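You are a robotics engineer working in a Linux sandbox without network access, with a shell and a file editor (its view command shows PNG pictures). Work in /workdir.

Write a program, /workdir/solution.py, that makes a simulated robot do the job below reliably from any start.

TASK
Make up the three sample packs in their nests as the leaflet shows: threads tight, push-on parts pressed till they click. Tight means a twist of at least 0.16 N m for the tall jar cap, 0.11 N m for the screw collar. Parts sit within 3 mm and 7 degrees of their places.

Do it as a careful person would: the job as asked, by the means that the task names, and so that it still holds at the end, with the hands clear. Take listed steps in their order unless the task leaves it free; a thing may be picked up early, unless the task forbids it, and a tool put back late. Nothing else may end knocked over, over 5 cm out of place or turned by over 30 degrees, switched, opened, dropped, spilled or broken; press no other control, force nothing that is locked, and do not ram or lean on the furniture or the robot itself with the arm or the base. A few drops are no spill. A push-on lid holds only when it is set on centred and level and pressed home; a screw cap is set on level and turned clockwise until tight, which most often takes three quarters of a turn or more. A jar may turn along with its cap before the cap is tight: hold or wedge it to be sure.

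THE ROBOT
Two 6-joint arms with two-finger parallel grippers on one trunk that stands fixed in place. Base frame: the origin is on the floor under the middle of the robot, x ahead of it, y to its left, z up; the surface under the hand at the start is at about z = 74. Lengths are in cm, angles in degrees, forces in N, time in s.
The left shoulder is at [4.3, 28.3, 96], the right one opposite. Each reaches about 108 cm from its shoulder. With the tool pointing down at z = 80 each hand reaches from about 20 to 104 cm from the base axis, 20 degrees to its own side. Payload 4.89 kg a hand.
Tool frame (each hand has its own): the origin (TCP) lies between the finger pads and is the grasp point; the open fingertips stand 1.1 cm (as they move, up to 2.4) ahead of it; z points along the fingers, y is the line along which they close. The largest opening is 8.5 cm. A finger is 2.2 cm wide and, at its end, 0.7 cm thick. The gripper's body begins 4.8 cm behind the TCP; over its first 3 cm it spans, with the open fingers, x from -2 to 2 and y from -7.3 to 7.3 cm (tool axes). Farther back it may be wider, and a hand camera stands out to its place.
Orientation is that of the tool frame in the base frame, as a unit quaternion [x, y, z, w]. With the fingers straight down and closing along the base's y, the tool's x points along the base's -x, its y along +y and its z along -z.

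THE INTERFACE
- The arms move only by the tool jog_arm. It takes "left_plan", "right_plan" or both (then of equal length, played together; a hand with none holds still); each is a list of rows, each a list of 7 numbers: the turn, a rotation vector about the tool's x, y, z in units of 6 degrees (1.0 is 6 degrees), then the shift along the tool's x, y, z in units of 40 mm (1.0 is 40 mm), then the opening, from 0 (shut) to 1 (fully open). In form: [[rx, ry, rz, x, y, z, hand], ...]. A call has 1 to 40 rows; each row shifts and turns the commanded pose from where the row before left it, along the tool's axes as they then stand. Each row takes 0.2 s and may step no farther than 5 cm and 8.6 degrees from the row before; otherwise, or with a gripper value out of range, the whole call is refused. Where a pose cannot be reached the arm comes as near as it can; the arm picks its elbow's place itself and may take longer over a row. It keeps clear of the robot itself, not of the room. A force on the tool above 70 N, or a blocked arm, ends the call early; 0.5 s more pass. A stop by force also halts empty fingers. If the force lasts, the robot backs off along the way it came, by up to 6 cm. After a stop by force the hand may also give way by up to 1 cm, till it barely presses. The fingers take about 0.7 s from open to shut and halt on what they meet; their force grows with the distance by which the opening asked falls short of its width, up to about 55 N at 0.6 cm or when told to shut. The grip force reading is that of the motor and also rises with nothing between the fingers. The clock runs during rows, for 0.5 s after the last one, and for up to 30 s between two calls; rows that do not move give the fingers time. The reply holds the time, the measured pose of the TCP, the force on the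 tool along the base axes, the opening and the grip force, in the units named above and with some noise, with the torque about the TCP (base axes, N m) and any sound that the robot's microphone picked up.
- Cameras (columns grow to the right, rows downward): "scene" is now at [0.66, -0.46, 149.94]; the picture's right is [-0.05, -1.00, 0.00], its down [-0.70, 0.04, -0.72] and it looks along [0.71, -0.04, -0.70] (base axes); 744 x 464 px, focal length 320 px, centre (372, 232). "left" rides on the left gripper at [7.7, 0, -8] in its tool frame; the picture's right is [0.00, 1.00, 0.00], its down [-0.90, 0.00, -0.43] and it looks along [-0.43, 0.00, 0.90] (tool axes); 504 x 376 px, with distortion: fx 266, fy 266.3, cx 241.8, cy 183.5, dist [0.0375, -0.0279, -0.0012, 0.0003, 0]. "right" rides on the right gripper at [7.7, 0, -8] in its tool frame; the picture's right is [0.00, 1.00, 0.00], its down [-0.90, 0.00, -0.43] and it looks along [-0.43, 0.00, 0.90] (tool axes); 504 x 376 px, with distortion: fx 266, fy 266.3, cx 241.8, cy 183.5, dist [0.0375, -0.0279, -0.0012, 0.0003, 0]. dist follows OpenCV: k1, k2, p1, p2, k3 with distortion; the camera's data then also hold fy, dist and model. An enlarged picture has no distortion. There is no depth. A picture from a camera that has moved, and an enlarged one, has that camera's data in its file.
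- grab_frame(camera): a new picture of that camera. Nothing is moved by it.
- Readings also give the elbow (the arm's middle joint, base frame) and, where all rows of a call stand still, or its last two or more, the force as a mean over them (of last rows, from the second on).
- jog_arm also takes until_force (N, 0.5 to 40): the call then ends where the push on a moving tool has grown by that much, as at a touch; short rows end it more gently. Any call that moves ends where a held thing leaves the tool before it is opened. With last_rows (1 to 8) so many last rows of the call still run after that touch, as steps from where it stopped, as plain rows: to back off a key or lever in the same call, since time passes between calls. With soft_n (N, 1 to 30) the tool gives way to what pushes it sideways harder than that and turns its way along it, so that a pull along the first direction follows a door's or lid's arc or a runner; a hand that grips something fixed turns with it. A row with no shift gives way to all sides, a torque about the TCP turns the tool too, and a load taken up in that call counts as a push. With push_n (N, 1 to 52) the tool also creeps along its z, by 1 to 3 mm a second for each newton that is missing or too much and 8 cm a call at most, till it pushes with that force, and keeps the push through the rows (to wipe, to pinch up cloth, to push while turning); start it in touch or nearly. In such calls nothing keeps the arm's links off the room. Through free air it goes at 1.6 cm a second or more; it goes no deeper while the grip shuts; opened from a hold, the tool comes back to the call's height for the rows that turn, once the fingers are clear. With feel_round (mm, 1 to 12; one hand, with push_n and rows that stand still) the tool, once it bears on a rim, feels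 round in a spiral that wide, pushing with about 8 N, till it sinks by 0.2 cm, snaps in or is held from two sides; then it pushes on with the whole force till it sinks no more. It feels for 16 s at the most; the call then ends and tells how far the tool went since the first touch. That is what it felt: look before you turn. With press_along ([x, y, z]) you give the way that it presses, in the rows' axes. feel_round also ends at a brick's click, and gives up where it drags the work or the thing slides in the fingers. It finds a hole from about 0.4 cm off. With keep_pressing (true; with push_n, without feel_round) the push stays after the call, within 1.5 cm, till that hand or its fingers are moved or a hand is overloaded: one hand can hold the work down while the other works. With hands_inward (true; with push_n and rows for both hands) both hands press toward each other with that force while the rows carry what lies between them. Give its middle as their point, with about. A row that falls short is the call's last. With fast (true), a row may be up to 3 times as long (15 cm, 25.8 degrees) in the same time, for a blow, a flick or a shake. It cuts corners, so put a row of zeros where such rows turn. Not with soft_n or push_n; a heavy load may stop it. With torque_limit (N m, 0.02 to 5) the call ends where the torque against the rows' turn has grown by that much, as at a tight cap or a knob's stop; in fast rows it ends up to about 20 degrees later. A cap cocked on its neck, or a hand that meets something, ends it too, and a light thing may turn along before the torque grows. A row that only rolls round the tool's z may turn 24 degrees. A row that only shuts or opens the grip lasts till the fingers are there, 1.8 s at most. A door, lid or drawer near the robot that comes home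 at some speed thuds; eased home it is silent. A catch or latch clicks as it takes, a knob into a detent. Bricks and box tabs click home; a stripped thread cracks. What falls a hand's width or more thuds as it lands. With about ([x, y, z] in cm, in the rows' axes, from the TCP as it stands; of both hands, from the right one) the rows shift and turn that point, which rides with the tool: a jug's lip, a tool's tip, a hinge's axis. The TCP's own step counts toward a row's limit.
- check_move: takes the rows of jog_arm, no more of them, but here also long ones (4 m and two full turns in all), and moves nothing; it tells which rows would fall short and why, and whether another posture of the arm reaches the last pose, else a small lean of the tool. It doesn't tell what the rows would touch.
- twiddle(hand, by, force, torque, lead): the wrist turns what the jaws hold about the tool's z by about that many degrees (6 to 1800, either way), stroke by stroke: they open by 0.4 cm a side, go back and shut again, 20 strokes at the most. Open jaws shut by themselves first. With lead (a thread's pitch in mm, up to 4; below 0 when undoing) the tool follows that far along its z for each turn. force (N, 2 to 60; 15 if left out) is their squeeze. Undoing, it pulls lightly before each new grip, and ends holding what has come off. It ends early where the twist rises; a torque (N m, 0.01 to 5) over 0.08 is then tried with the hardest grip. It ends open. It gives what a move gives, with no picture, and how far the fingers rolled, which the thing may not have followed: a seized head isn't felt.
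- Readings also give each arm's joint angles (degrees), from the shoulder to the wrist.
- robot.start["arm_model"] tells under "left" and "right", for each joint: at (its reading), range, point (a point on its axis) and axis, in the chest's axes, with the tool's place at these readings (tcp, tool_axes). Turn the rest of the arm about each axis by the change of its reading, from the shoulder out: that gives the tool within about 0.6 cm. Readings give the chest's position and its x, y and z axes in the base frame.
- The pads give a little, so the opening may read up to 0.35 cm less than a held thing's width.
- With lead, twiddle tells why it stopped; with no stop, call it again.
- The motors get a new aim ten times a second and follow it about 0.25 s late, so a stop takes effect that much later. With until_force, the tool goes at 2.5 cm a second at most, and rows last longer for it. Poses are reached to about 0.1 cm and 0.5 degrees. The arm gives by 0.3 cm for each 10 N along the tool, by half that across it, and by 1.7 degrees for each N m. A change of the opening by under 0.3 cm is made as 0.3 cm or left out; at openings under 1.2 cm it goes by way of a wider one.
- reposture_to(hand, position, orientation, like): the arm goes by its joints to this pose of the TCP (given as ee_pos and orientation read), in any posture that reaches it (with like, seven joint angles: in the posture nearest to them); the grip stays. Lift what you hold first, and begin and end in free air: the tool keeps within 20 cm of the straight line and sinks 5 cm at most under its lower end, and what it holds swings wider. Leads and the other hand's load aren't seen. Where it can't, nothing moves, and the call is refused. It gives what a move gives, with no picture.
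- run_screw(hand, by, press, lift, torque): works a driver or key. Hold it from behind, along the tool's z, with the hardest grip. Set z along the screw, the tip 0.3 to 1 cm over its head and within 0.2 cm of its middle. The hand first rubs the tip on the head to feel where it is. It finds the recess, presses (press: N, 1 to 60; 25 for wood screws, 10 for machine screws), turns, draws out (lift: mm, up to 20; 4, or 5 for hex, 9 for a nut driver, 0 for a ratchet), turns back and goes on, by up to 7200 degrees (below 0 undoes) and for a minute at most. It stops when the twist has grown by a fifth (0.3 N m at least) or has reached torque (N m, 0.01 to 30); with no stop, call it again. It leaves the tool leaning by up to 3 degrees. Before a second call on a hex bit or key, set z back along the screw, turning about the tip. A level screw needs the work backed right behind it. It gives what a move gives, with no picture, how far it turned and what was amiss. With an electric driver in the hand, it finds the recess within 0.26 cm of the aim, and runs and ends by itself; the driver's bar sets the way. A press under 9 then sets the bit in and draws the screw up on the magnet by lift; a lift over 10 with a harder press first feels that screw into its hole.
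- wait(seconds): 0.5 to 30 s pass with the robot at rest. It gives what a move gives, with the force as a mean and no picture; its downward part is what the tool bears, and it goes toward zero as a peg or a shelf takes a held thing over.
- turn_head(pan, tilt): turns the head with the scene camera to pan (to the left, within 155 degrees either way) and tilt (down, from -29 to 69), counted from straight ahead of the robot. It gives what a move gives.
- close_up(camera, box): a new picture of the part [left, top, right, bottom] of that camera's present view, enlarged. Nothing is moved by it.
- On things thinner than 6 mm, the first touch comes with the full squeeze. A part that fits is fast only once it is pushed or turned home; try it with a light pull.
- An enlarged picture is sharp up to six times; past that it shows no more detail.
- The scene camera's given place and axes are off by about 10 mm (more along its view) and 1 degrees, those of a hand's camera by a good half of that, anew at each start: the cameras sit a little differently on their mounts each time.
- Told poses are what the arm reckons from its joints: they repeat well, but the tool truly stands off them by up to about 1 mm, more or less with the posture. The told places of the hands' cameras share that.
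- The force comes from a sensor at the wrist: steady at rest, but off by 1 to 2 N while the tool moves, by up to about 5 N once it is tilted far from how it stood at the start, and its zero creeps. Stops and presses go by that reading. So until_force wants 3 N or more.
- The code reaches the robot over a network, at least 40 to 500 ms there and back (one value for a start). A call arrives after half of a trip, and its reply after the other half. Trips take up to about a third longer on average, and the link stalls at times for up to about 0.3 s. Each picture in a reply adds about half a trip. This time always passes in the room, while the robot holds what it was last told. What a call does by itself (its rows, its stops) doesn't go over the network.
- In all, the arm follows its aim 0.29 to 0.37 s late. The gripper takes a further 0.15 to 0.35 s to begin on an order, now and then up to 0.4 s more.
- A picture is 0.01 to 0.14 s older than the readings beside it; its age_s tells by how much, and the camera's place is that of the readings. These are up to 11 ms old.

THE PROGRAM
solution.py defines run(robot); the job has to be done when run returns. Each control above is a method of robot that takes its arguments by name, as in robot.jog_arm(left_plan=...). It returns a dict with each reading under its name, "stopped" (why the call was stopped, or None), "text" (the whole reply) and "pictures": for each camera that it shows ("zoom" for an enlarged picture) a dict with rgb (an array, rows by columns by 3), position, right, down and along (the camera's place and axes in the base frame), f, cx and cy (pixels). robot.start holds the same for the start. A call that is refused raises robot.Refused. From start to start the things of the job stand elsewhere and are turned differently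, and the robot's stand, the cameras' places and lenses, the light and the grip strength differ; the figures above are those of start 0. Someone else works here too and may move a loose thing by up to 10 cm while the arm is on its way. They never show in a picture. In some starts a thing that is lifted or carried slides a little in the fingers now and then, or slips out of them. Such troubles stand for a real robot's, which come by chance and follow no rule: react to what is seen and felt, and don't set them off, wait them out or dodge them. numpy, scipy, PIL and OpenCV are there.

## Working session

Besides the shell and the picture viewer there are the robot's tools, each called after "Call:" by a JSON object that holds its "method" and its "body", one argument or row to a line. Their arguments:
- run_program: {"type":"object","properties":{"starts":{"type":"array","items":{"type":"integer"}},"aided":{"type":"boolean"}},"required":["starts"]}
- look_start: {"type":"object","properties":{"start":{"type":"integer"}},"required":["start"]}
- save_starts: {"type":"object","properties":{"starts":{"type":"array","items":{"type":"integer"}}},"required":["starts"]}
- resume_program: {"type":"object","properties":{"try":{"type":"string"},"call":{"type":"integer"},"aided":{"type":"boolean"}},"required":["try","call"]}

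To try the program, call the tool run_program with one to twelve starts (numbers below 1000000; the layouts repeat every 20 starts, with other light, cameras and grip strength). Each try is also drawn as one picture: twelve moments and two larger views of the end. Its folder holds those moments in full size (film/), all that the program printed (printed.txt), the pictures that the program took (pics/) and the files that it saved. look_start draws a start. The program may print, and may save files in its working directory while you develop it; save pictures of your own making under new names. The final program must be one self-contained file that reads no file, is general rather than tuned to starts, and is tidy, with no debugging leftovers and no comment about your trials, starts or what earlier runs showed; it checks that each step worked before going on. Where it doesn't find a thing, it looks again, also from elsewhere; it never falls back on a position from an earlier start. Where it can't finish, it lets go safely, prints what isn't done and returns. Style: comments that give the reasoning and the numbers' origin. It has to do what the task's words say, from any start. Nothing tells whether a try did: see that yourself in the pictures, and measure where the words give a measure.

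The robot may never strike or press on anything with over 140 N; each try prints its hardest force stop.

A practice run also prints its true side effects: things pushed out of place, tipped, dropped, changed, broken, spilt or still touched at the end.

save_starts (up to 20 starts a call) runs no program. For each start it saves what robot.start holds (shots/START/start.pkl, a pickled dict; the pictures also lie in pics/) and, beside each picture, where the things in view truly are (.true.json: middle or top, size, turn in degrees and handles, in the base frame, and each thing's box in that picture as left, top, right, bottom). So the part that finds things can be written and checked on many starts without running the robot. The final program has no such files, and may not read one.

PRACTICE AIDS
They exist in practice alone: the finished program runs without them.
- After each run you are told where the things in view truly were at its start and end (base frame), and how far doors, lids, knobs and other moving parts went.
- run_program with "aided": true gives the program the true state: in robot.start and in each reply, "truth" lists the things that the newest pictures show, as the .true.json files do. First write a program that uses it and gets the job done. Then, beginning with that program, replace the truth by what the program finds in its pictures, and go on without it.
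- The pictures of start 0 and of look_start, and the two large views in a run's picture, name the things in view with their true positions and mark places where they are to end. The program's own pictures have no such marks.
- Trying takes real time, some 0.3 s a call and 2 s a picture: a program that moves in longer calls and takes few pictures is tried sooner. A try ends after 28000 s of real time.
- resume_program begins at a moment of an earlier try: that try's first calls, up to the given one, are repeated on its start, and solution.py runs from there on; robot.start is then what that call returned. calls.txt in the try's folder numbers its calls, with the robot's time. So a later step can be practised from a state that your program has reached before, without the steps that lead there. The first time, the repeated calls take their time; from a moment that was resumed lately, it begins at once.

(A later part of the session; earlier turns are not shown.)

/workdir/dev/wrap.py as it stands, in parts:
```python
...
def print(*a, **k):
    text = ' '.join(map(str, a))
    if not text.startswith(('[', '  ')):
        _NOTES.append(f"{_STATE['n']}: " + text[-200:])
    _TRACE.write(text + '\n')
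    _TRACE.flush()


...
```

```bash
cd /workdir; ls runs | tail -20; cat dev/wrap.py dev/drop.py dev/load.py dev/show.py dev/mk.sh dev/ed.py
```

```text
021_start10
021_start11
021_start12
021_start14
021_start16
021_start17
021_start18
021_start19
022_start0
022_start1
022_start2
022_start3
023_start20
023_start21
023_start23
023_start24
024_start20
024_start21
024_start23
024_start24


# ======================= development wrapper (not part of the final program) =======================
import pickle as _pickle, time as _time, traceback as _tb, functools as _ft
np.set_printoptions(precision=2, suppress=True, linewidth=200)
_plain_run = run
_LOG = []
_STATE = dict(truth={}, n=0, depth=0, job=None, t=0.0)
_NOTES = []
_print = print
_TRACE = open('trace.txt', 'w')


def print(*a, **k):
    text = ' '.join(map(str, a))
    if not text.startswith(('[', '  ')):
        _NOTES.append(f"{_STATE['n']}: " + text[-200:])
    _TRACE.write(text + '\n')
    _TRACE.flush()


def _say(*a):
    print(f"[{_STATE['n']:4d} {_STATE['t']:6.1f}]" + "  " * _STATE['depth'], *a, flush=True)


class _Proxy:
    def __init__(self, robot):
        self._r, self.Refused, self.start = robot, robot.Refused, robot.start
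        self._note('start', {}, robot.start)

    def _note(self, name, kw, r):
        slim = dict(r)
        slim['pictures'] = {k: {a: b for a, b in p.items() if a != 'rgb'} for k, p in r.get('pictures', {}).items()}
        _LOG.append((name, kw, slim))
        _STATE['t'] = r.get('time', _STATE['t'])
        for t in r.get('truth') or []:
            _STATE['truth'][t['name']] = t

    def __getattr__(self, name):
        def call(**kw):
            try:
                r = getattr(self._r, name)(**kw)
            except self.Refused as e:
                _STATE['n'] += 1
                _LOG.append((name, kw, str(e)))
                _say('REFUSED', name, e)
                raise
            _STATE['n'] += 1
            self._note(name, kw, r)
            if name == 'jog_arm':
                side = 'left' if 'left_plan' in kw else 'right'
                opt = {k: v for k, v in kw.items() if not k.endswith('_plan')}
                heard = [l for l in r['text'].split('\n') if 'heard' in l]
                if (opt and opt != {'push_n': 5}) or r['stopped'] or heard:
                    _say('jog', len(kw[side + '_plan']), opt, 'z', r[side + '_ee_pos'][2], 'F', r[side + '_force'], 'Tz', r[side + '_wrist_torque'][2],
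                         'gap', r[side + '_finger_gap'], (r['stopped'] or '')[:70], heard or '')
            return r
        return call


def _err(part, frame=None):
    t = _STATE['truth'].get(part.name)
    frame = part.frame if frame is None else frame
    if frame is None:
        return f"{part.name}: none"
    mid = apply(frame, (-0.85 * (part.shape is SPOUT), 0, part.shape.height / 2))
    s = f"{part.name} at {mid} yaw {yaw(frame):.0f} tilt {tilt(frame):.0f}"
    if t:
        s += f" ERR {mid - t['centre']} yaw {wrap(yaw(frame) - t['yaw'] - 90):.0f} truetilt {t['tilt']}"
    return s


def _trace(cls, name, before=None, after=None):
    inner = getattr(cls, name)

    @_ft.wraps(inner)
    def outer(*a, **k):
        if before:
            _say(name, before(*a, **k))
        _STATE['depth'] += 1
        try:
            r = inner(*a, **k)
        finally:
            _STATE['depth'] -= 1
        if after:
            _say(name, '->', after(r, *a, **k))
        return r
    setattr(cls, name, outer)


def _six(f):
    return np.r_[f[:3, 3], rotvec(f)]


def _hooks():
    exec(open('/dev/null').read())


_trace(Job, 'fit', lambda j, p: '=========== ' + p.name, lambda r, j, p: f"{p.name} fitted={p.fitted}")
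_trace(Job, 'survey', None, lambda r, j: '\n      '.join([''] + [_err(p) for p in j.bench.parts]))
_trace(Job, 'calibrate', None, lambda r, j, a: f"{a.side} mount {_six(inverse(inverse(a.home_frame) @ camera_frame(a.lens)) @ a.mount)} fixture {_six(j.bench.fixture.frame)}")
_trace(Job, 'look_round', None, lambda r, j, s, p: f"{r} {_err(p)}")
_trace(Job, 'find_front', None, lambda r, j, a, p: _err(p))
_trace(Job, 'plan', None, lambda r, j, p: f"{r.arm.side} final={r.final} pick yaw {yaw(p.frame @ r.grip @ DOWN):.0f} slant {180 - tilt(p.frame @ r.grip):.0f} put yaw {yaw(r.goal @ r.grip @ DOWN):.0f} slant {180 - tilt(r.goal @ r.grip):.0f} tilt {tilt(r.goal):.0f} open {r.opening:.1f} goal {r.goal[:3, 3]}")
_trace(Job, 'take', None, lambda r, j, a, p, pl: f"{_err(p)} gap {a.read('finger_gap')} hold {_six(a.hold @ DOWN)}")
_trace(Job, 'check_hold', None, lambda r, j, a, v: f"{r} {_err(a.load, a.frame @ a.hold)} hold {a.hold[:3, 3]}")
_trace(Job, 'line_up', None, lambda r, j, a, g: f"{r[:3, 3] - j.bench.seat(a.load)[:3, 3]}")
_trace(Job, 'insert', None, lambda r, j, a, g: f"{r} left {((a.frame @ a.hold)[:3, 3] - g[:3, 3])}")
_trace(Job, 'press', None, lambda r, j, a, *k: f"{r}")
_trace(Job, 'screw', None, lambda r, j, a, *k: f"{r}")
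_trace(Job, 'look_at_seat', None, lambda r, j, p: f"{r} {_err(p)} off seat {np.array(j.bench.off_seat(p))}")
_trace(Job, 'press_top', lambda j, a, p: p.name, lambda r, j, a, p: p.home)
_trace(Job, 'set_down', lambda j, a, g: f"{g[:3, 3]} tilt {tilt(g):.0f}")
_measure0 = measure


def measure(views, shape, f, *a, **k):
    r = _measure0(views, shape, f, *a, **k)
    if len(views) == 1:
        _say(f"measure -> share {r[1]:.2f} moved {r[0][:3, 3] - f[:3, 3]} {rotvec(r[0] @ inverse(f))}")
    return r


_RECS = []
_look0, _jobinit = Arm.look, Job.__init__


def _job_init(self, robot):
    _STATE['job'] = self
    _jobinit(self, robot)


def _look(arm, *a, **k):
    import sys, copy
    view = _look0(arm, *a, **k)
    f, callers, part, b = sys._getframe(1), [], None, _STATE['job'].bench
    while f and f.f_code.co_name != 'work':
        callers.append(f.f_code.co_name)
        if part is None and f.f_locals.get('part') is not None:
            part = f.f_locals['part'].name
        f = f.f_back
    _RECS.append(dict(n=_STATE['n'], side=arm.side, tool=arm.frame, mount=arm.mount.copy(), gap=float(arm.read('finger_gap')), callers=callers, part=part,
                      pic=_LOG[-1][2]['pictures']['zoom'], truth=copy.deepcopy(_STATE['truth']), fresh=[t['name'] for t in _LOG[-1][2].get('truth') or []],
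                      hold=arm.hold if arm.load else None, fitted=[p.name for p in b.parts if p.fitted],
                      frames={t.name: (None if t.frame is None else t.frame.copy()) for t in [b.fixture, b.leaflet, b.stand, *b.parts]}))
    return view


Arm.look, Job.__init__ = _look, _job_init
_trace(Job, 'study', None, lambda r, j, a, p: f"{r} {_err(p)}")


def run(robot):
    try:
        _plain_run(_Proxy(robot))
    except Exception:
        _tb.print_exc()
        print(_tb.format_exc())
    finally:
        _pickle.dump(_LOG, open('log.pkl', 'wb'))
        _pickle.dump(_RECS, open('recs.pkl', 'wb'))
        _print('\n'.join(_NOTES)[-900:])

# ---- dev: lets parts fall while they are carried or just over their seats
_DROP = dict(now=None, done=set(), rng=None, chance=1.0, only=None, hover=0.4, pending=False)
_travel0, _jog0, _init0, _insert0 = Job.travel, Arm.jog, Job.__init__, Job.insert


def _init(self, robot):
    _init0(self, robot)
    _DROP['rng'] = np.random.default_rng(int(abs(sum(robot.start['left_ee_pos']) * 1000 + robot.start['pictures']['scene']['f'] * 1000 + robot.start['pictures']['left']['f'] * 1000)))


def _travel(self, arm, goal, opening=None):
    if arm.load and arm.load.name not in _DROP['done']:
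        _DROP['done'].add(arm.load.name)
        if (arm.load.name in _DROP['only']) if _DROP['only'] else _DROP['rng'].random() < _DROP['chance']:
            if _DROP['rng'].random() < _DROP['hover']:
                _DROP['pending'] = True
            else:
                arm.move([shift(z=_DROP['rng'].uniform(1, 8)) @ arm.frame])
                _DROP['now'] = _DROP['rng'].uniform(0.15, 0.9)
    _travel0(self, arm, goal, opening)


def _insert(self, arm, goal):
    if _DROP['pending']:
        _DROP['pending'] = False
        if _DROP['rng'].random() < 0.5:
            arm.move([shift(z=arm.load.entry + 0.5) @ goal @ inverse(arm.hold)], step=1.0)
        _DROP['now'] = 0
    return _insert0(self, arm, goal)


def _jog(self, rows, **options):
    if _DROP['now'] is None:
        return _jog0(self, rows, **options)
    if _DROP['now'] == 0:
        rows = [[0] * 6] * 4
    k, _DROP['now'] = max(int(len(rows) * _DROP['now']), 3), None
    wide = min((float(self.read('finger_gap')) + 1.2) / OPEN, 1)
    plan = [[*map(float, row), wide if i >= k - 1 else 0.0] for i, row in enumerate(rows[:k + 1])]
    self.readings.update(self.robot.jog_arm(**{f"{self.side}_plan": plan}))
    print(f"DROP {self.load.name} at {self.frame[:3, 3]}")
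    self.readings.update(self.robot.jog_arm(**{f"{self.side}_plan": [[0, 0, 0, 0, 0, 0, wide]] * 2}))
    return _jog0(self, [[0] * 6])


Job.travel, Arm.jog, Job.__init__, Job.insert = _travel, _jog, _init, _insert
import glob,pickle,time,sys
SRC=''.join(open(f).read() for f in sorted(glob.glob('/workdir/src/[a-z]_*.py')))
open('/tmp/sol.py','w').write(SRC)
exec(compile(SRC,'/tmp/sol.py','exec'))
np.set_printoptions(precision=3,suppress=True,linewidth=170)
PAL=np.uint8([(0,70,0),(255,255,255),(220,200,140),(255,120,160),(255,200,0),(130,60,0),(0,220,200),(140,190,255),(40,90,255),(0,0,160),(0,0,0)])
def draw(v,P=None,im=None,col=(255,0,0)):
    if im is None:
        im=np.uint8(v.rgb).copy(); im[v.blind>0]=im[v.blind>0]//2+np.uint8([0,0,90])
    if P is not None:
        for u in v.project(P):
            if abs(u).max()<5000: cv2.circle(im,tuple(np.int32(np.round(u*16))),10,col,-1,cv2.LINE_AA,4)
    return im
def sheet(ims,cols,path='/tmp/a.png',sc=1,flip=True):
    H=max(i.shape[0] for i in ims); W=max(i.shape[1] for i in ims); rows=(len(ims)+cols-1)//cols
    M=np.zeros((rows*H,cols*W,3),np.uint8)
    for k,i in enumerate(ims): M[k//cols*H:k//cols*H+i.shape[0],k%cols*W:k%cols*W+i.shape[1]]=i[::-1,::-1] if flip else i
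    cv2.imwrite(path,cv2.resize(M,None,fx=sc,fy=sc,interpolation=cv2.INTER_AREA)[...,::-1])
def recs(pat):
    return [r for f in sorted(glob.glob(f'/workdir/runs/{pat}/views.pkl')) for r in pickle.load(open(f,'rb'))]
def view_of(r):
    p=dict(r['pic']); p['rgb']=cv2.imread("/workdir/"+r['file'])[...,::-1].copy()
    v=View(p,r['tool']@r['mount']); v.raw=p['rgb']
    v.blind|=v.outline([apply(r['tool'],q) for q in hand_pieces(r['gap'])],0.2)
    return v
def bench_of(r):
    b=Bench()
    for t in [b.fixture,b.leaflet,b.stand,*b.parts]:
        t.frame=r['frames'][t.name]
        if t.name in r['fitted']: t.fitted=True
    return b
def part_of(b,name): return next(p for p in b.parts if p.name==name)
def true_frame(r,part):
    t=r['truth'][part.name]
    R=spin(z=t['yaw']+90)
    return shift(*t['centre'])@R@shift(0.85*(part.shape is SPOUT),0,-part.shape.height/2)
def crop(v,im,P,m=15,size=420):
    u=v.project(P); lo=np.maximum(u.min(0)-m,0).astype(int); hi=(u.max(0)+m).astype(int)
    c=im[lo[1]:hi[1],lo[0]:hi[0]]; s=size/max(c.shape[:2]); return cv2.resize(c,None,fx=s,fy=s,interpolation=cv2.INTER_CUBIC)
_mats={}
def view_of(r):
    p=dict(r['pic']); p['rgb']=cv2.imread("/workdir/"+r['file'])[...,::-1].copy()
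    key=r['run'],r['side']
    if key not in _mats:
        q=[x for x in pickle.load(open('/workdir/'+r['run']+'/views.pkl','rb')) if x['side']==r['side']][0]
        pq=dict(q['pic']); pq['rgb']=cv2.imread("/workdir/"+q['file'])[...,::-1].copy()
        _mats[key]=View(pq,np.eye(4)).mat
    v=View(p,r['tool']@r['mount'],_mats[key]); v.raw=p['rgb']
    v.blind|=v.outline([apply(r['tool'],q) for q in hand_pieces(r['gap'])],0.2)
    return v
"""show.py RUN lo hi [RUN lo hi ...]: raw hand pictures of those calls."""
exec(open('/workdir/dev/load.py').read())
exec(open('/workdir/dev/replay.py').read().split('def source')[0])
ims=[]
a=sys.argv[1:]
for d,lo,hi in zip(a[::3],a[1::3],a[2::3]):
    f=Fake('/workdir/runs/'+d)
    for (n,k),p in sorted(f.files.items()):
        if int(lo)<=n<=int(hi) and k=='zoom':
            im=cv2.imread(p)[...,::-1]
            if f.log[n][1]['camera']!='scene': im=im[::-1,::-1]
            im=cv2.resize(im,(400,300),interpolation=cv2.INTER_AREA)
            cv2.putText(im,f'{d[-2:]}:{n}',(4,18),0,0.6,(255,255,0),2); ims.append(im)
sheet(ims,min(len(ims),4 if len(ims)%3 else 3) if len(ims)<=12 else 5,flip=False,sc=1 if len(ims)<=12 else 0.8)
#!/bin/bash
# dev build: src + wrapper; "final": src only
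cd /workdir
if [ "$1" = final ]; then cat src/[a-z]_*.py > solution.py; else cat src/[a-z]_*.py dev/wrap.py $1 > solution.py; fi
python3 -c "import ast;ast.parse(open('solution.py').read())" && wc -l solution.py
def sub(path, old, new, count=1):
    path='/workdir/src/'+path; s=open(path).read()
    assert old in s, (path, old[:60])
    open(path,'w').write(s.replace(old,new,count))
def between(path, a, b, new):
    path='/workdir/src/'+path; s=open(path).read(); i=s.index(a); j=s.index(b,i) if b else len(s)
    open(path,'w').write(s[:i]+new+s[j:])
```

```bash
cd /workdir; for s in 20 21 23 24; do echo == $s; wc -l runs/024_start$s/trace.txt; cat runs/024_start$s/printed.txt | cut -c1-200 | head -70; done
```

```text
== 20
708 runs/024_start20/trace.txt
ng again: the airless barrel is nowhere to be seen
966: trying again: the square jar is nowhere to be seen
1005: trying again: the square jar is nowhere to be seen
1044: trying again: the square jar is nowhere to be seen
1083: trying again: the square jar is nowhere to be seen
1092: trying again: no grip on the square bottle is free and in reach
1100: trying again: no grip on the square bottle is free and in reach
1108: trying again: no grip on the square bottle is free and in reach
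1116: trying again: no grip on the square bottle is free and in reach
1156: trying again: the airless barrel is nowhere to be seen
1196: trying again: the airless barrel is nowhere to be seen
1236: trying again: the airless barrel is nowhere to be seen
1276: trying again: the airless barrel is nowhere to be seen
1277: not done: square jar, square bottle, airless barrel, dip tube pump, screw collar, spout head
== 21
505 runs/024_start21/trace.txt

376: DROP sealing disc at [59.03 12.2  83.67]
378: trying again: the sealing disc has slipped
413: DROP airless pump at [ 63.61 -17.55  88.11]
415: trying again: the airless pump has slipped
449: trying again: the right arm did not get where it should
463: DROP tall jar cap at [63.33 -0.39 85.79]
465: trying again: the tall jar cap has slipped
533: DROP airless actuator at [ 63.48 -17.49  89.19]
535: trying again: the airless actuator has slipped
558: DROP blue overcap at [67.5  34.71 82.96]
560: trying again: the blue overcap has slipped
621: trying again: the left arm did not get where it should
632: trying again: the left arm did not get where it should
634: trying again: the left arm did not get where it should
636: trying again: the left arm did not get where it should
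638: trying again: the left arm did not get where it should
645: not done: dip tube pump, screw collar, spout head
== 23
701 runs/024_start23/trace.txt
trying again: the left arm did not get where it should
751: DROP airless actuator at [ 65.15 -10.12  86.57]
753: trying again: the airless actuator has slipped
832: trying again: the right arm did not get where it should
849: DROP blue overcap at [ 73.56 -17.57  90.45]
851: trying again: the blue overcap has slipped
875: trying again: the fingers did not shut on the airless barrel
923: trying again: the airless barrel is nowhere to be seen
963: trying again: the airless barrel is nowhere to be seen
1003: trying again: the airless barrel is nowhere to be seen
1043: trying again: the airless barrel is nowhere to be seen
1083: trying again: the airless barrel is nowhere to be seen
1123: trying again: the airless barrel is nowhere to be seen
1163: trying again: the airless barrel is nowhere to be seen
1203: trying again: the airless barrel is nowhere to be seen
1208: not done: airless barrel
== 24
745 runs/024_start24/trace.txt
2: DROP airless actuator at [63.5  17.52 83.3 ]
694: trying again: the airless actuator has slipped
829: trying again: the right arm did not get where it should
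844: DROP blue overcap at [ 68.46 -17.67  91.15]
846: trying again: the blue overcap has slipped
858: trying again: the right arm did not get where it should
872: trying again: the fingers did not shut on the airless barrel
921: trying again: the airless barrel is nowhere to be seen
961: trying again: the airless barrel is nowhere to be seen
999: trying again: the airless barrel is nowhere to be seen
1037: trying again: the airless barrel is nowhere to be seen
1075: trying again: the airless barrel is nowhere to be seen
1115: trying again: the airless barrel is nowhere to be seen
1156: trying again: the airless barrel is nowhere to be seen
1194: trying again: the airless barrel is nowhere to be seen
1199: not done: airless barrel
```

```bash
cd /workdir; grep -n "=====" runs/024_start23/trace.txt | cut -c1-120; awk '/^\[ 8[5-7]/' runs/024_start23/trace.txt | cut -c1-230
```

```text
41:[  35   67.3] fit =========== square jar
98:[ 131  294.4] fit =========== square bottle
138:[ 183  405.4] fit =========== airless barrel
169:[ 225  498.0] fit =========== refill pod
186:[ 242  525.9] fit =========== dip tube pump
225:[ 295  654.1] fit =========== follower piston
290:[ 379  832.4] fit =========== sealing disc
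307:[ 398  867.1] fit =========== screw collar
333:[ 490 1029.1] fit =========== airless pump
392:[ 580 1238.9] fit =========== tall jar cap
411:[ 650 1352.9] fit =========== spout head
463:[ 739 1575.7] fit =========== airless actuator
525:[ 835 1791.7] fit =========== blue overcap
549:[ 861 1841.1] fit =========== square jar
553:[ 863 1844.5] fit =========== square bottle
557:[ 865 1847.5] fit =========== airless barrel
635:[1043 2272.3] fit =========== airless barrel
693:[1203 2670.0] fit =========== square jar
697:[1205 2674.7] fit =========== square bottle
[ 854 1829.0]     measure -> share 0.95 moved [0.04 0.06 0.12] [ 0.23 -0.69 -0.  ]
[ 854 1829.0]   look_at_seat -> True blue overcap at [ 73.51 -17.56  85.87] yaw -15 tilt 1 ERR [ 0.01  0.04 -0.03] yaw 89 truetilt 0 off seat [0.06 0.12 0.73 0.  ]
[ 854 1829.0]   press_top blue overcap
[ 857 1835.4]     jog 5 {'until_force': 5} z 89.82 F [0.0, 0.1, 2.1] Tz -0.03 gap 0.0 stopped in row 5 (right hand): the force on the tool changed by as muc 
[ 858 1837.8]       jog 8 {'push_n': 20} z 89.66 F [-1.7, -0.6, 20.1] Tz -0.02 gap 0.0  ['heard: snap']
[ 858 1837.8]     press -> True
[ 859 1838.7]   press_top -> True
[ 861 1841.1]     measure -> share 0.91 moved [ 0.07  0.06 -0.  ] [-0.14 -0.81 -0.  ]
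[ 861 1841.1]   look_at_seat -> True blue overcap at [ 73.53 -17.55  85.75] yaw -15 tilt 1 ERR [ 0.03  0.05 -0.05] yaw 90 truetilt 0 off seat [ 0.08 -0.    0.82  0.  ]
[ 861 1841.1] fit -> blue overcap fitted=True
[ 861 1841.1] fit =========== square jar
[ 863 1844.5]     measure -> share 1.00 moved [-0.02  0.09 -0.02] [-0.11  0.1  -0.63]
[ 863 1844.5]   look_at_seat -> True square jar at [73.49 -0.33 77.73] yaw -1 tilt 0 ERR [-0.01  0.07  0.03] yaw 1 truetilt 0 off seat [ 0.09 -0.02  0.15  0.63]
[ 863 1844.5] fit -> square jar fitted=True
[ 863 1844.5] fit =========== square bottle
[ 865 1847.5]     measure -> share 0.91 moved [-0.02  0.03  0.15] [ 0.16  0.61 -0.75]
[ 865 1847.5]   look_at_seat -> True square bottle at [73.52 -9.   79.55] yaw -1 tilt 1 ERR [0.02 0.   0.15] yaw 0 truetilt 0 off seat [0.03 0.15 0.63 0.75]
[ 865 1847.5] fit -> square bottle fitted=True
[ 865 1847.5] fit =========== airless barrel
[ 867 1850.5]     measure -> share 0.87 moved [0.   0.05 0.02] [-0.1   0.26 -0.  ]
[ 867 1850.5]   look_at_seat -> True airless barrel at [ 73.51 -17.56  79.32] yaw -4 tilt 0 ERR [0.01 0.04 0.02] yaw -3 truetilt 0 off seat [0.06 0.02 0.28 4.  ]
[ 867 1850.5]   plan -> right final=True pick yaw 26 slant 0 put yaw 30 slant 0 tilt 0 open 5.0 goal [ 73.49 -17.62  75.4 ]
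[ 870 1856.2]     measure -> share 0.84 moved [-0.07 -0.01 -0.  ] [ 0.12  0.41 -0.  ]
[ 872 1859.8]     jog 6 {'until_force': 8} z 83.24 F [0.8, 0.4, 0.9] Tz -0.02 gap 5.03  
[ 879 1870.7]     measure -> share 0.86 moved [-0.01  0.11 -0.03] [-0.04  0.08  0.  ]
[ 879 1870.7]     measure -> share 0.86 moved [-0.01  0.11 -0.03] [-0.04  0.08  0.  ]
[ 879 1870.7]     measure -> share 0.85 moved [-0.16  0.09 -0.21] [-0.38  1.85  0.  ]
[ 879 1870.7]     measure -> share 0.64 moved [ 0.18  0.12 -1.38] [ 0.07 -1.93 -0.  ]
[ 879 1870.7]     measure -> share 0.64 moved [ 0.18  0.12 -1.38] [ 0.07 -1.93 -0.  ]
[ 879 1870.7]     measure -> share 0.81 moved [-0.19  0.09 -0.2 ] [-0.43  2.76  0.  ]
```

```bash
cd /workdir; grep -n "=====" runs/024_start20/trace.txt | cut -c1-120; grep -n -v "measure ->" runs/024_start20/trace.txt | sed -n 18,75p | cut -c1-230
```

```text
41:[  35   67.2] fit =========== square jar
104:[ 107  243.2] fit =========== square bottle
147:[ 164  429.3] fit =========== airless barrel
200:[ 241  614.1] fit =========== refill pod
225:[ 281  697.3] fit =========== follower piston
263:[ 322  780.2] fit =========== sealing disc
280:[ 340  815.5] fit =========== airless pump
308:[ 380  904.4] fit =========== tall jar cap
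327:[ 444 1002.4] fit =========== airless actuator
377:[ 512 1147.3] fit =========== blue overcap
428:[ 587 1330.0] fit =========== square jar
500:[ 749 1765.1] fit =========== airless barrel
578:[ 927 2192.2] fit =========== square jar
636:[1083 2618.0] fit =========== square bottle
650:[1116 2760.2] fit =========== airless barrel
43:[  38   80.0]   look_round -> True square jar at [65.23 -4.54 76.36] yaw 43 tilt 0 ERR [ 0.03 -0.04  0.06] yaw 0 truetilt 0
45:[  40   83.8]   find_front -> square jar at [65.24 -4.48 76.32] yaw 43 tilt 0 ERR [0.04 0.02 0.02] yaw -0 truetilt 0
46:[  40   83.8]   plan -> right final=True pick yaw 43 slant 0 put yaw 0 slant 0 tilt 0 open 6.8 goal [78.46  9.49 75.4 ]
48:[  44   90.3]     jog 6 {'until_force': 8} z 78.17 F [0.3, -0.2, 0.1] Tz -0.01 gap 6.85  
49:[  46   93.5]   take -> square jar at [65.22 -4.5  76.32] yaw 43 tilt 0 ERR [ 0.02  0.   -0.08] yaw -0 truetilt 0 gap 5.2 hold [-0.05  0.01  4.29 -0.13 -0.3   0.47]
52:[  48   96.9]     check_hold -> True square jar at [78.47  9.43 80.78] yaw 1 tilt 0 ERR [ 0.07  0.03 -0.02] yaw -0 truetilt 0 hold [-0.06  0.03  4.3 ]
54:[  48   96.9]   line_up -> [0.06 0.1  0.  ]
55:DROP square jar at [78.41  9.49 82.75]
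56:trying again: the square jar has slipped
57:[  52  103.6]     jog 4 {} z 86.76 F [0.3, -0.3, -0.6] Tz -0.01 gap 0.0 stopped in row 3 (right hand): the held thing left the tool; the comma 
70:[  58  117.8]   look_at_seat -> False square jar at [78.59  9.57 81.55] yaw 1 tilt 1 ERR [-0.31 -0.03  3.15] yaw 1 truetilt 17 off seat [0.16 3.8  0.74 0.47]
71:[  66  135.1]     study -> True square jar at [78.88  9.44 78.38] yaw 91 tilt 17 ERR [-0.02 -0.16 -0.02] yaw 91 truetilt 17
72:[  66  135.1]   look_round -> True square jar at [78.88  9.44 78.38] yaw 91 tilt 17 ERR [-0.02 -0.16 -0.02] yaw 91 truetilt 17
73:[  66  135.1]   plan -> left final=True pick yaw 1 slant 17 put yaw -90 slant 0 tilt 0 open 6.8 goal [78.46  9.49 75.4 ]
75:[  70  176.0]     jog 8 {'until_force': 8} z 80.22 F [0.5, -0.4, 0.5] Tz -0.01 gap 6.85  
76:[  74  181.4]   take -> square jar at [78.89  9.46 78.34] yaw 90 tilt 17 ERR [-0.01 -0.14 -0.06] yaw 90 truetilt 17 gap 5.2 hold [ -0.04   0.01   4.28  -0.1   -0.01 -90.01]
79:[  76  186.0]     check_hold -> True square jar at [78.51  9.5  80.6 ] yaw 0 tilt 0 ERR [-0.09 -0.1  -0.1 ] yaw 90 truetilt 0 hold [-0.07  0.01  4.33]
81:[  76  186.0]   line_up -> [0.   0.07 0.  ]
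82:[  81  193.7]     jog 10 {'until_force': 5} z 79.69 F [-1.2, -1.6, 1.0] Tz 0.01 gap 5.2 stopped in row 10 (left hand): the force on the tool changed by as muc 
83:[  81  193.7]   insert -> True left [-0.03 -0.08 -0.04]
85:[  85  201.5]   look_at_seat -> True square jar at [78.44  9.55 77.71] yaw 0 tilt 0 ERR [-0.06 -0.05  0.01] yaw 90 truetilt 0 off seat [ 0.06 -0.04  0.07  0.02]
89:[  91  216.4]   find_front -> square jar at [78.44  9.49 77.66] yaw -90 tilt 1 ERR [-0.06 -0.11 -0.04] yaw 0 truetilt 0
90:[  91  216.4]   plan -> left final=True pick yaw -90 slant 1 put yaw 0 slant 0 tilt 0 open 6.8 goal [78.46  9.49 75.4 ]
92:[  95  222.7]     jog 6 {'until_force': 8} z 79.69 F [0.2, -0.6, 0.4] Tz 0.03 gap 6.85  
93:[  99  228.2]   take -> square jar at [78.43  9.53 77.7 ] yaw -90 tilt 0 ERR [-0.07 -0.07 -0.1 ] yaw 0 truetilt 0 gap 5.2 hold [ 0.02 -0.02  4.25  0.21 -0.02 -0.4 ]
96:[ 101  232.7]     check_hold -> True square jar at [78.5   9.51 80.66] yaw 1 tilt 0 ERR [-0.   -0.09 -0.04] yaw 1 truetilt 0 hold [-0.06 -0.02  4.23]
98:[ 101  232.7]   line_up -> [0.04 0.   0.  ]
99:[ 103  237.2]     jog 10 {'until_force': 5} z 79.59 F [-0.3, -0.7, 1.5] Tz 0.01 gap 5.2 stopped in row 10 (left hand): the force on the tool changed by as muc 
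100:[ 103  237.2]   insert -> True left [-0.02  0.   -0.04]
102:[ 107  243.2]   look_at_seat -> True square jar at [78.45  9.53 77.7 ] yaw -0 tilt 0 ERR [-0.05 -0.07 -0.  ] yaw -0 truetilt 0 off seat [ 0.04 -0.05  0.12  0.31]
103:[ 107  243.2] fit -> square jar fitted=True
104:[ 107  243.2] fit =========== square bottle
106:[ 110  253.3]   look_round -> True square bottle at [ 94.33 -22.4   78.02] yaw 23 tilt 0 ERR [0.03 0.   0.02] yaw -89 truetilt 0
109:[ 114  261.4]   find_front -> square bottle at [ 94.34 -22.44  77.99] yaw 112 tilt 0 ERR [ 0.04 -0.04 -0.01] yaw -0 truetilt 0
110:[ 114  261.4]   plan -> right final=True pick yaw 112 slant 0 put yaw 0 slant 0 tilt 0 open 5.4 goal [78.47  0.89 75.4 ]
112:[ 118  268.3]     jog 9 {'until_force': 8} z 80.82 F [0.0, 0.6, 0.2] Tz -0.02 gap 5.41  
113:[ 120  270.9]   take -> square bottle at [ 94.35 -22.44  78.01] yaw 112 tilt 0 ERR [ 0.05 -0.04  0.01] yaw 0 truetilt 0 gap 3.81 hold [ 0.01 -0.    6.79  0.   -0.   -0.19]
116:[ 122  276.4]     check_hold -> True square bottle at [78.49  0.86 82.15] yaw 1 tilt 0 ERR [ 0.09 -0.04 -0.05] yaw 1 truetilt 0 hold [-0.12  0.03  6.89]
118:[ 122  276.4]   line_up -> [-0.    0.07  0.  ]
119:DROP square bottle at [78.4   0.95 84.44]
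120:trying again: the square bottle has slipped
133:[ 132  298.9]   look_at_seat -> False square bottle at [78.49  0.97 81.55] yaw 1 tilt 0 ERR [-7.11 -2.93  5.65] yaw 94 truetilt 90 off seat [0.08 2.15 0.17 0.4 ]
134:[ 140  322.2]     study -> True square bottle at [85.56  3.76 75.96] yaw -3 tilt 90 ERR [-0.04 -0.14  0.06] yaw 90 truetilt 90
135:[ 140  322.2]   look_round -> True square bottle at [85.56  3.76 75.96] yaw -3 tilt 90 ERR [-0.04 -0.14  0.06] yaw 90 truetilt 90
136:trying again: no grip on the square bottle is free and in reach
137:[ 148  357.2]     study -> True square bottle at [85.57  3.75 75.93] yaw -4 tilt 90 ERR [-0.03 -0.15  0.03] yaw 89 truetilt 90
138:[ 148  357.2]   look_round -> True square bottle at [85.57  3.75 75.93] yaw -4 tilt 90 ERR [-0.03 -0.15  0.03] yaw 89 truetilt 90
139:trying again: no grip on the square bottle is free and in reach
140:[ 156  391.7]     study -> True square bottle at [85.57  3.76 75.9 ] yaw -3 tilt 90 ERR [-0.03 -0.14 -0.  ] yaw 90 truetilt 90
141:[ 156  391.7]   look_round -> True square bottle at [85.57  3.76 75.9 ] yaw -3 tilt 90 ERR [-0.03 -0.14 -0.  ] yaw 90 truetilt 90
142:trying again: no grip on the square bottle is free and in reach
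143:[ 164  429.3]     study -> True square bottle at [85.56  3.76 75.91] yaw -3 tilt 90 ERR [-0.04 -0.14  0.01] yaw 90 truetilt 90
144:[ 164  429.3]   look_round -> True square bottle at [85.56  3.76 75.91] yaw -3 tilt 90 ERR [-0.04 -0.14  0.01] yaw 90 truetilt 90
145:trying again: no grip on the square bottle is free and in reach
146:[ 164  429.3] fit -> square bottle fitted=False
147:[ 164  429.3] fit =========== airless barrel
149:[ 167  450.6]   look_round -> True airless barrel at [ 79.35 -39.4   77.89] yaw -0 tilt 0 ERR [ 0.05 -0.1  -0.01] yaw 115 truetilt 0
153:[ 173  465.7]   find_front -> airless barrel at [ 79.33 -39.36  77.92] yaw -117 tilt 0 ERR [ 0.03 -0.06  0.02] yaw -2 truetilt 0
```

```bash
cd /workdir; sed -n 426,450p runs/024_start20/trace.txt | cut -c1-230; sed -n 500,520p runs/024_start20/trace.txt | cut -c1-230; echo; awk '/^\[ 86[5-9]|^\[ 87[0-5]/' runs/024_start24/trace.txt | cut -c1-230
```

```text
[ 587 1330.0]   look_at_seat -> True blue overcap at [78.49 -7.72 85.83] yaw -15 tilt 1 ERR [-0.01 -0.12  0.03] yaw -144 truetilt 0 off seat [0.01 0.08 0.5  0.  ]
[ 587 1330.0] fit -> blue overcap fitted=True
[ 587 1330.0] fit =========== square jar
[ 589 1333.4]     measure -> share 1.00 moved [ 0.01  0.06 -0.03] [ 0.06  0.09 -0.53]
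[ 589 1333.4]     measure -> share 1.00 moved [ 0.01  0.06 -0.03] [ 0.06  0.09 -0.53]
[ 589 1333.4]     measure -> share 0.68 moved [-0.    0.05 -0.18] [-0.22 -0.   -0.63]
[ 589 1333.4]     measure -> share 0.95 moved [-0.02  0.07 -0.56] [ 0.2   0.65 -0.42]
[ 589 1333.4]     measure -> share 0.95 moved [-0.02  0.07 -0.56] [ 0.2   0.65 -0.42]
[ 589 1333.4]     measure -> share 0.57 moved [ 0.    0.05 -0.  ] [-0.11  1.16 -0.65]
[ 591 1337.6]     measure -> share 0.92 moved [ 0.01  0.03 -0.08] [-0.3   0.06 -0.88]
[ 591 1337.6]     measure -> share 0.92 moved [ 0.01  0.03 -0.08] [-0.3   0.06 -0.88]
[ 591 1337.6]     measure -> share 0.57 moved [-0.02  0.02 -0.18] [-0.35 -0.06 -1.95]
[ 591 1337.6]     measure -> share 0.88 moved [-0.04 -0.01 -0.1 ] [-1.4   1.39 -0.96]
[ 591 1337.6]     measure -> share 0.88 moved [-0.04 -0.01 -0.1 ] [-1.4   1.39 -0.96]
[ 591 1337.6]     measure -> share 0.34 moved [0.04 0.03 0.02] [-1.79  1.68  1.53]
[ 591 1337.6]   look_at_seat -> False square jar at [78.46  9.49 77.75] yaw 0 tilt 0 ERR [-0.04 -0.11  0.05] yaw 2 truetilt 0 off seat [0. 0. 0. 0.]
[ 593 1341.9]   look_round -> False square jar at [78.46  9.49 76.35] yaw 0 tilt 0 ERR [-0.04 -0.11 -1.35] yaw 2 truetilt 0
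[ 607 1366.2]   study -> False square jar at [82.67  5.07 79.35] yaw 0 tilt 0 ERR [ 4.17 -4.53  1.65] yaw 2 truetilt 0
[ 609 1401.4]   look_round -> False square jar: none
[ 611 1404.9]   look_round -> False square jar: none
[ 613 1408.4]   look_round -> False square jar: none
[ 615 1413.3]   look_round -> False square jar: none
[ 617 1416.7]   look_round -> False square jar: none
[ 619 1420.2]   look_round -> False square jar: none
[ 622 1429.0]   look_round -> False square jar: none
[ 749 1765.1] fit =========== airless barrel
[ 751 1769.2]     measure -> share 0.72 moved [ 0.16 -0.04  0.02] [-0.78  0.29  0.  ]
[ 751 1769.2]   look_at_seat -> True airless barrel at [78.67 -7.69 79.32] yaw -5 tilt 1 ERR [ 0.17 -0.09  0.02] yaw -4 truetilt 0 off seat [0.18 0.02 0.83 5.  ]
[ 751 1769.2]   plan -> right final=True pick yaw 10 slant 1 put yaw 15 slant 0 tilt 0 open 5.0 goal [78.49 -7.71 75.4 ]
[ 754 1774.7]     measure -> share 0.93 moved [-0.06  0.09  0.01] [ 0.66 -0.66  0.  ]
[ 756 1778.1]     jog 6 {'until_force': 8} z 83.32 F [-0.5, 0.3, -1.1] Tz -0.01 gap 4.99  
trying again: the fingers did not shut on the airless barrel
[ 763 1789.1]     measure -> share 0.68 moved [ 0.16 -0.02  0.01] [-0.52 -0.    0.  ]
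[ 763 1789.1]     measure -> share 0.68 moved [ 0.16 -0.02  0.01] [-0.52 -0.    0.  ]
[ 763 1789.1]     measure -> share 0.80 moved [-0.14  0.07 -0.19] [0.25 1.85 0.  ]
[ 763 1789.1]     measure -> share 0.89 moved [ 0.55 -0.04 -0.18] [-0.69 -3.53  0.  ]
[ 763 1789.1]     measure -> share 0.89 moved [ 0.55 -0.04 -0.18] [-0.69 -3.53  0.  ]
[ 763 1789.1]     measure -> share 0.72 moved [ 0.33  0.17 -0.35] [ 1.55 -1.47 -0.  ]
[ 765 1793.4]     measure -> share 0.81 moved [ 0.03 -0.01 -0.  ] [-0.05 -0.19  0.  ]
[ 765 1793.4]     measure -> share 0.81 moved [ 0.03 -0.01 -0.  ] [-0.05 -0.19  0.  ]
[ 765 1793.4]     measure -> share 0.77 moved [-0.1  -0.11 -0.09] [-1.06  1.16  0.  ]
[ 765 1793.4]     measure -> share 0.82 moved [ 0.05  0.01 -0.17] [ 0.16 -0.37  0.  ]
[ 765 1793.4]     measure -> share 0.82 moved [ 0.05  0.01 -0.17] [ 0.16 -0.37  0.  ]
[ 765 1793.4]     measure -> share 0.73 moved [-0.1  -0.12 -0.08] [-1.48  1.39  0.  ]
[ 765 1793.4]   look_at_seat -> False airless barrel at [78.56 -7.65 79.33] yaw -5 tilt 0 ERR [0.06 0.05 0.03] yaw -4 truetilt 0 off seat [0.09 0.03 0.38 5.  ]
[ 767 1797.8]   look_round -> False airless barrel at [78.56 -7.65 77.9 ] yaw 0 tilt 0 ERR [ 0.06  0.05 -1.4 ] yaw 1 truetilt 0

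[ 866 2295.1]     measure -> share 0.78 moved [ 0.15 -0.1   0.01] [-1.22  0.09 -0.  ]
[ 866 2295.1]   look_at_seat -> True airless barrel at [ 68.65 -17.6   79.31] yaw -5 tilt 1 ERR [ 0.15 -0.    0.01] yaw -2 truetilt 0 off seat [0.15 0.01 1.22 5.  ]
[ 866 2295.1]   plan -> right final=True pick yaw 25 slant 1 put yaw 30 slant 0 tilt 0 open 5.0 goal [ 68.49 -17.59  75.4 ]
[ 869 2302.5]     measure -> share 0.74 moved [0.18 0.16 0.02] [ 1.54 -2.13  0.  ]
[ 871 2307.4]     jog 6 {'until_force': 8} z 83.25 F [1.1, -0.8, 0.4] Tz 0.03 gap 4.99  
```

```bash
cd /workdir; grep -n "=====" runs/024_start21/trace.txt | cut -c1-120; awk '/fit =========== dip tube/{p=1} /fit =========== follower/{p=0} p' runs/024_start21/trace.txt | grep -v "measure ->" | cut -c1-230 | head -80
```

```text
43:[  35   67.3] fit =========== square jar
82:[  81  167.7] fit =========== square bottle
156:[ 168  378.8] fit =========== airless barrel
224:[ 243  547.7] fit =========== refill pod
269:[ 294  655.5] fit =========== dip tube pump
294:[ 348  802.0] fit =========== follower piston
311:[ 364  832.3] fit =========== sealing disc
336:[ 402  913.4] fit =========== airless pump
370:[ 452 1018.4] fit =========== tall jar cap
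394:[ 518 1125.7] fit =========== airless actuator
420:[ 547 1184.2] fit =========== blue overcap
471:[ 624 1358.4] fit =========== square jar
475:[ 626 1361.9] fit =========== square bottle
479:[ 628 1364.9] fit =========== airless barrel
483:[ 630 1367.9] fit =========== dip tube pump
493:[ 638 1388.1] fit =========== square jar
497:[ 640 1392.7] fit =========== square bottle
501:[ 642 1395.7] fit =========== airless barrel
[ 294  655.5] fit =========== dip tube pump
[ 296  659.8]   look_round -> True dip tube pump at [ 81.51 -35.2   79.21] yaw 0 tilt 0 ERR [ 0.01 -0.    0.01] yaw 26 truetilt 0
[ 296  659.8]   plan -> right final=True pick yaw 0 slant 0 put yaw 15 slant 0 tilt 0 open 2.9 goal [63.47 -8.96 76.9 ]
[ 300  667.6]     jog 6 {'until_force': 8} z 84.03 F [0.7, 0.7, 0.8] Tz 0.01 gap 2.88  
[ 303  671.5]   take -> dip tube pump at [ 81.53 -35.15  79.2 ] yaw -0 tilt 0 ERR [ 0.03  0.05 -0.  ] yaw 25 truetilt 0 gap 1.3 hold [-0.03  0.06  9.38 -0.34 -0.23 -0.  ]
DROP dip tube pump at [ 67.95 -15.57  92.4 ]
trying again: the dip tube pump has slipped
[ 309  681.8]   look_round -> False dip tube pump at [ 67.97 -15.57  78.5 ] yaw 0 tilt 0 ERR [-6.23  5.73  3.7 ] yaw -49 truetilt 82
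[ 319  694.9]   look_round -> False dip tube pump at [ 73.29 -21.5   74.89] yaw 105 tilt 84 ERR [-0.91 -0.2   0.09] yaw 56 truetilt 82
[ 325  710.3]   study -> False dip tube pump at [63.9  -6.46 87.9 ] yaw 0 tilt 0 ERR [-10.3   14.84  13.1 ] yaw -49 truetilt 82
[ 334  759.7]     study -> False dip tube pump at [65.94 21.49 74.89] yaw 120 tilt 84 ERR [-8.26 42.79  0.09] yaw 71 truetilt 82
[ 334  759.7]   look_round -> False dip tube pump at [65.94 21.49 74.89] yaw 120 tilt 84 ERR [-8.26 42.79  0.09] yaw 71 truetilt 82
[ 336  776.1]   look_round -> False dip tube pump: none
[ 338  780.4]   look_round -> False dip tube pump: none
[ 341  789.1]       jog 14 {} z 88.15 F [0.3, -0.1, -0.4] Tz -0.02 gap 8.5 stopped in row 10 (left hand): the arm was blocked (forearm on somethi 
trying again: the left arm did not get where it should
[ 343  792.4]     jog 10 {} z 91.64 F [0.3, -0.3, 0.0] Tz -0.02 gap 8.5 stopped in row 6 (left hand): the arm was blocked (forearm on somethin 
trying again: the left arm did not get where it should
[ 345  796.4]     jog 9 {} z 94.47 F [0.8, 0.1, -0.1] Tz -0.01 gap 8.5 stopped in row 5 (left hand): the arm was blocked (forearm on somethin 
trying again: the left arm did not get where it should
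[ 347  800.5]     jog 9 {} z 97.24 F [0.8, 0.1, 0.1] Tz -0.02 gap 8.5 stopped in row 5 (left hand): the arm was blocked (forearm on somethin 
trying again: the left arm did not get where it should
[ 348  802.0] fit -> dip tube pump fitted=False
[ 630 1367.9] fit =========== dip tube pump
[ 631 1374.2]     jog 26 {} z 93.96 F [1.2, -0.2, 0.1] Tz 0.0 gap 8.5 stopped in row 23 (left hand): the arm was blocked (forearm on somethi 
trying again: the left arm did not get where it should
[ 633 1378.3]     jog 9 {} z 96.7 F [0.8, 0.0, 0.3] Tz -0.01 gap 8.5 stopped in row 5 (left hand): the arm was blocked (forearm on somethin 
trying again: the left arm did not get where it should
[ 635 1382.4]     jog 11 {} z 99.09 F [0.9, 0.4, 0.0] Tz 0.0 gap 8.5 stopped in row 6 (left hand): the arm was blocked (forearm on somethin 
trying again: the left arm did not get where it should
[ 637 1386.5]     jog 11 {} z 101.28 F [0.8, -0.3, -0.2] Tz -0.01 gap 8.5 stopped in row 6 (left hand): the arm was blocked (forearm on somethin 
trying again: the left arm did not get where it should
[ 638 1388.1] fit -> dip tube pump fitted=False
[ 638 1388.1] fit =========== square jar
[ 640 1392.7]   look_at_seat -> True square jar at [63.44 -0.31 77.71] yaw -0 tilt 0 ERR [-0.06  0.09  0.01] yaw 2 truetilt 0 off seat [ 0.07 -0.04  0.14  0.7 ]
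[ 640 1392.7] fit -> square jar fitted=True
[ 640 1392.7] fit =========== square bottle
[ 642 1395.7]   look_at_seat -> True square bottle at [63.5  -8.92 79.35] yaw 1 tilt 1 ERR [-0.    0.08 -0.05] yaw 1 truetilt 0 off seat [ 0.06 -0.05  0.59  0.1 ]
[ 642 1395.7] fit -> square bottle fitted=True
[ 642 1395.7] fit =========== airless barrel
[ 644 1398.7]   look_at_seat -> True airless barrel at [ 63.63 -17.6   79.32] yaw -2 tilt 1 ERR [ 0.13 -0.    0.02] yaw 1 truetilt 0 off seat [0.1  0.02 0.51 2.  ]
[ 644 1398.7] fit -> airless barrel fitted=True
not done: dip tube pump, screw collar, spout head
```

```bash
cd /workdir; cat > /tmp/q.py <<'E'
import pickle,sys
L=pickle.load(open('runs/024_start21/log.pkl','rb'))
for n in list(range(336,349))+list(range(630,634)):
    name,kw,r=L[n]
    if isinstance(r,str): print(n,name,r); continue
    print(n,name,[ (k,len(v)) for k,v in kw.items() if 'plan' in k], r.get('left_ee_pos'), r.get('left_orientation'), r.get('left_joint angles'), r.get('left_elbow'), r.get('stopped'))
E
python3 /tmp/q.py; sed -n 269,294p runs/024_start21/trace.txt | cut -c1-200 | head -5; ls runs/024_start21; grep -h "blocked" runs/0*/trace.txt | cut -c1-60 | wc -l;  grep -c "blocked" runs/0*/trace.txt | grep -v ":0"
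```

```text
336 close_up [] None None None None None
337 jog_arm [('left_plan', 16)] [85.81, 12.85, 90.56] [0.5, 0.866, -0.001, -0.002] [11.0, 55.8, 0.0, 41.6, 97.2, 90.1, -49.0] [40.4, 34.61, 119.89] None
338 close_up [] None None None None None
339 jog_arm [('left_plan', 18)] [43.63, 37.53, 90.43] [0.003, 1.0, 0.0, 0.002] [-14.0, -8.1, 0.0, 134.9, 126.9, 90.0, -14.3] [0.3, 39.91, 138.12] None
340 close_up [] None None None None None
341 jog_arm [('left_plan', 14)] [53.52, 51.15, 88.15] [0.002, 1.0, -0.003, -0.003] [-27.0, 9.4, 0.0, 121.3, 130.2, 89.9, -27.2] [12.51, 44.5, 137.91] stopped in row 10 (left hand): the arm was blocked (forearm on something outside); the commanded pose is now the measured one
342 jog_arm [('left_plan', 4)] [53.54, 51.14, 91.15] [0.002, 1.0, -0.003, -0.003] [-27.0, 6.5, 0.0, 119.1, 125.2, 89.8, -27.2] [10.61, 43.6, 138.2] None
343 jog_arm [('left_plan', 10)] [53.21, 52.27, 91.64] [0.003, 1.0, -0.004, -0.002] [-28.5, 6.0, 0.0, 118.8, 124.3, 89.8, -28.9] [10.2, 43.5, 138.31] stopped in row 6 (left hand): the arm was blocked (forearm on something outside); the commanded pose is now the measured one
344 jog_arm [('left_plan', 4)] [53.15, 52.2, 94.57] [0.003, 1.0, -0.003, -0.003] [-28.5, 3.5, 0.0, 116.5, 119.4, 89.8, -28.9] [8.6, 42.6, 138.4] None
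345 jog_arm [('left_plan', 9)] [53.04, 51.23, 94.47] [0.006, 1.0, -0.004, -0.006] [-27.4, 3.2, 0.0, 116.8, 119.3, 90.0, -28.1] [8.51, 42.49, 138.41] stopped in row 5 (left hand): the arm was blocked (forearm on something outside); the commanded pose is now the measured one
346 jog_arm [('left_plan', 4)] [53.05, 51.25, 97.49] [0.006, 1.0, -0.004, -0.005] [-27.4, 1.2, 0.0, 114.0, 114.4, 89.9, -28.1] [7.1, 41.79, 138.52] None
347 jog_arm [('left_plan', 9)] [52.85, 51.17, 97.24] [0.008, 1.0, -0.003, -0.005] [-27.4, 1.0, 0.0, 114.5, 114.9, 90.0, -28.3] [7.0, 41.67, 138.49] stopped in row 5 (left hand): the arm was blocked (forearm on something outside); the commanded pose is now the measured one
348 jog_arm [('left_plan', 4)] [52.83, 51.16, 100.23] [0.008, 1.0, -0.003, -0.005] [-27.4, -0.7, 0.0, 111.5, 110.1, 89.9, -28.3] [5.9, 41.11, 138.5] None
630 close_up [] None None None None None
631 jog_arm [('left_plan', 26)] [52.09, 51.26, 93.96] [0.002, 1.0, -0.005, -0.003] [-28.1, 2.2, 0.0, 118.8, 120.5, 89.6, -28.4] [7.8, 42.19, 138.49] stopped in row 23 (left hand): the arm was blocked (forearm on something outside); the commanded pose is now the measured one
632 jog_arm [('left_plan', 4)] [52.09, 51.25, 96.97] [0.003, 1.0, -0.005, -0.002] [-28.2, 0.0, 0.0, 116.1, 115.6, 89.5, -28.4] [6.29, 41.41, 138.49] None
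633 jog_arm [('left_plan', 9)] [52.01, 51.25, 96.7] [0.003, 1.0, -0.005, -0.002] [-28.2, 0.1, 0.0, 116.5, 116.0, 89.6, -28.6] [6.39, 41.4, 138.52] stopped in row 5 (left hand): the arm was blocked (forearm on something outside); the commanded pose is now the measured one
[ 294  655.5] fit =========== dip tube pump
[ 296  659.8]     measure -> share 0.92 moved [ 0.   -0.01  0.01] [0. 0. 0.]
[ 296  659.8]   look_round -> True dip tube pump at [ 81.51 -35.2   79.21] yaw 0 tilt 0 ERR [ 0.01 -0.    0.01] yaw 26 truetilt 0
[ 296  659.8]   plan -> right final=True pick yaw 0 slant 0 put yaw 15 slant 0 tilt 0 open 2.9 goal [63.47 -8.96 76.9 ]
[ 298  664.2]     measure -> share 0.90 moved [ 0.02  0.05 -0.02] [-0. -0. -0.]
calls.txt
film
film.png
log.pkl
pics
printed.txt
recs.pkl
solution.py
trace.txt
8
runs/024_start21/trace.txt:8
```

```bash
cd /workdir; python3 dev/show.py 024_start21 305 338
```

```text
(no output)
```

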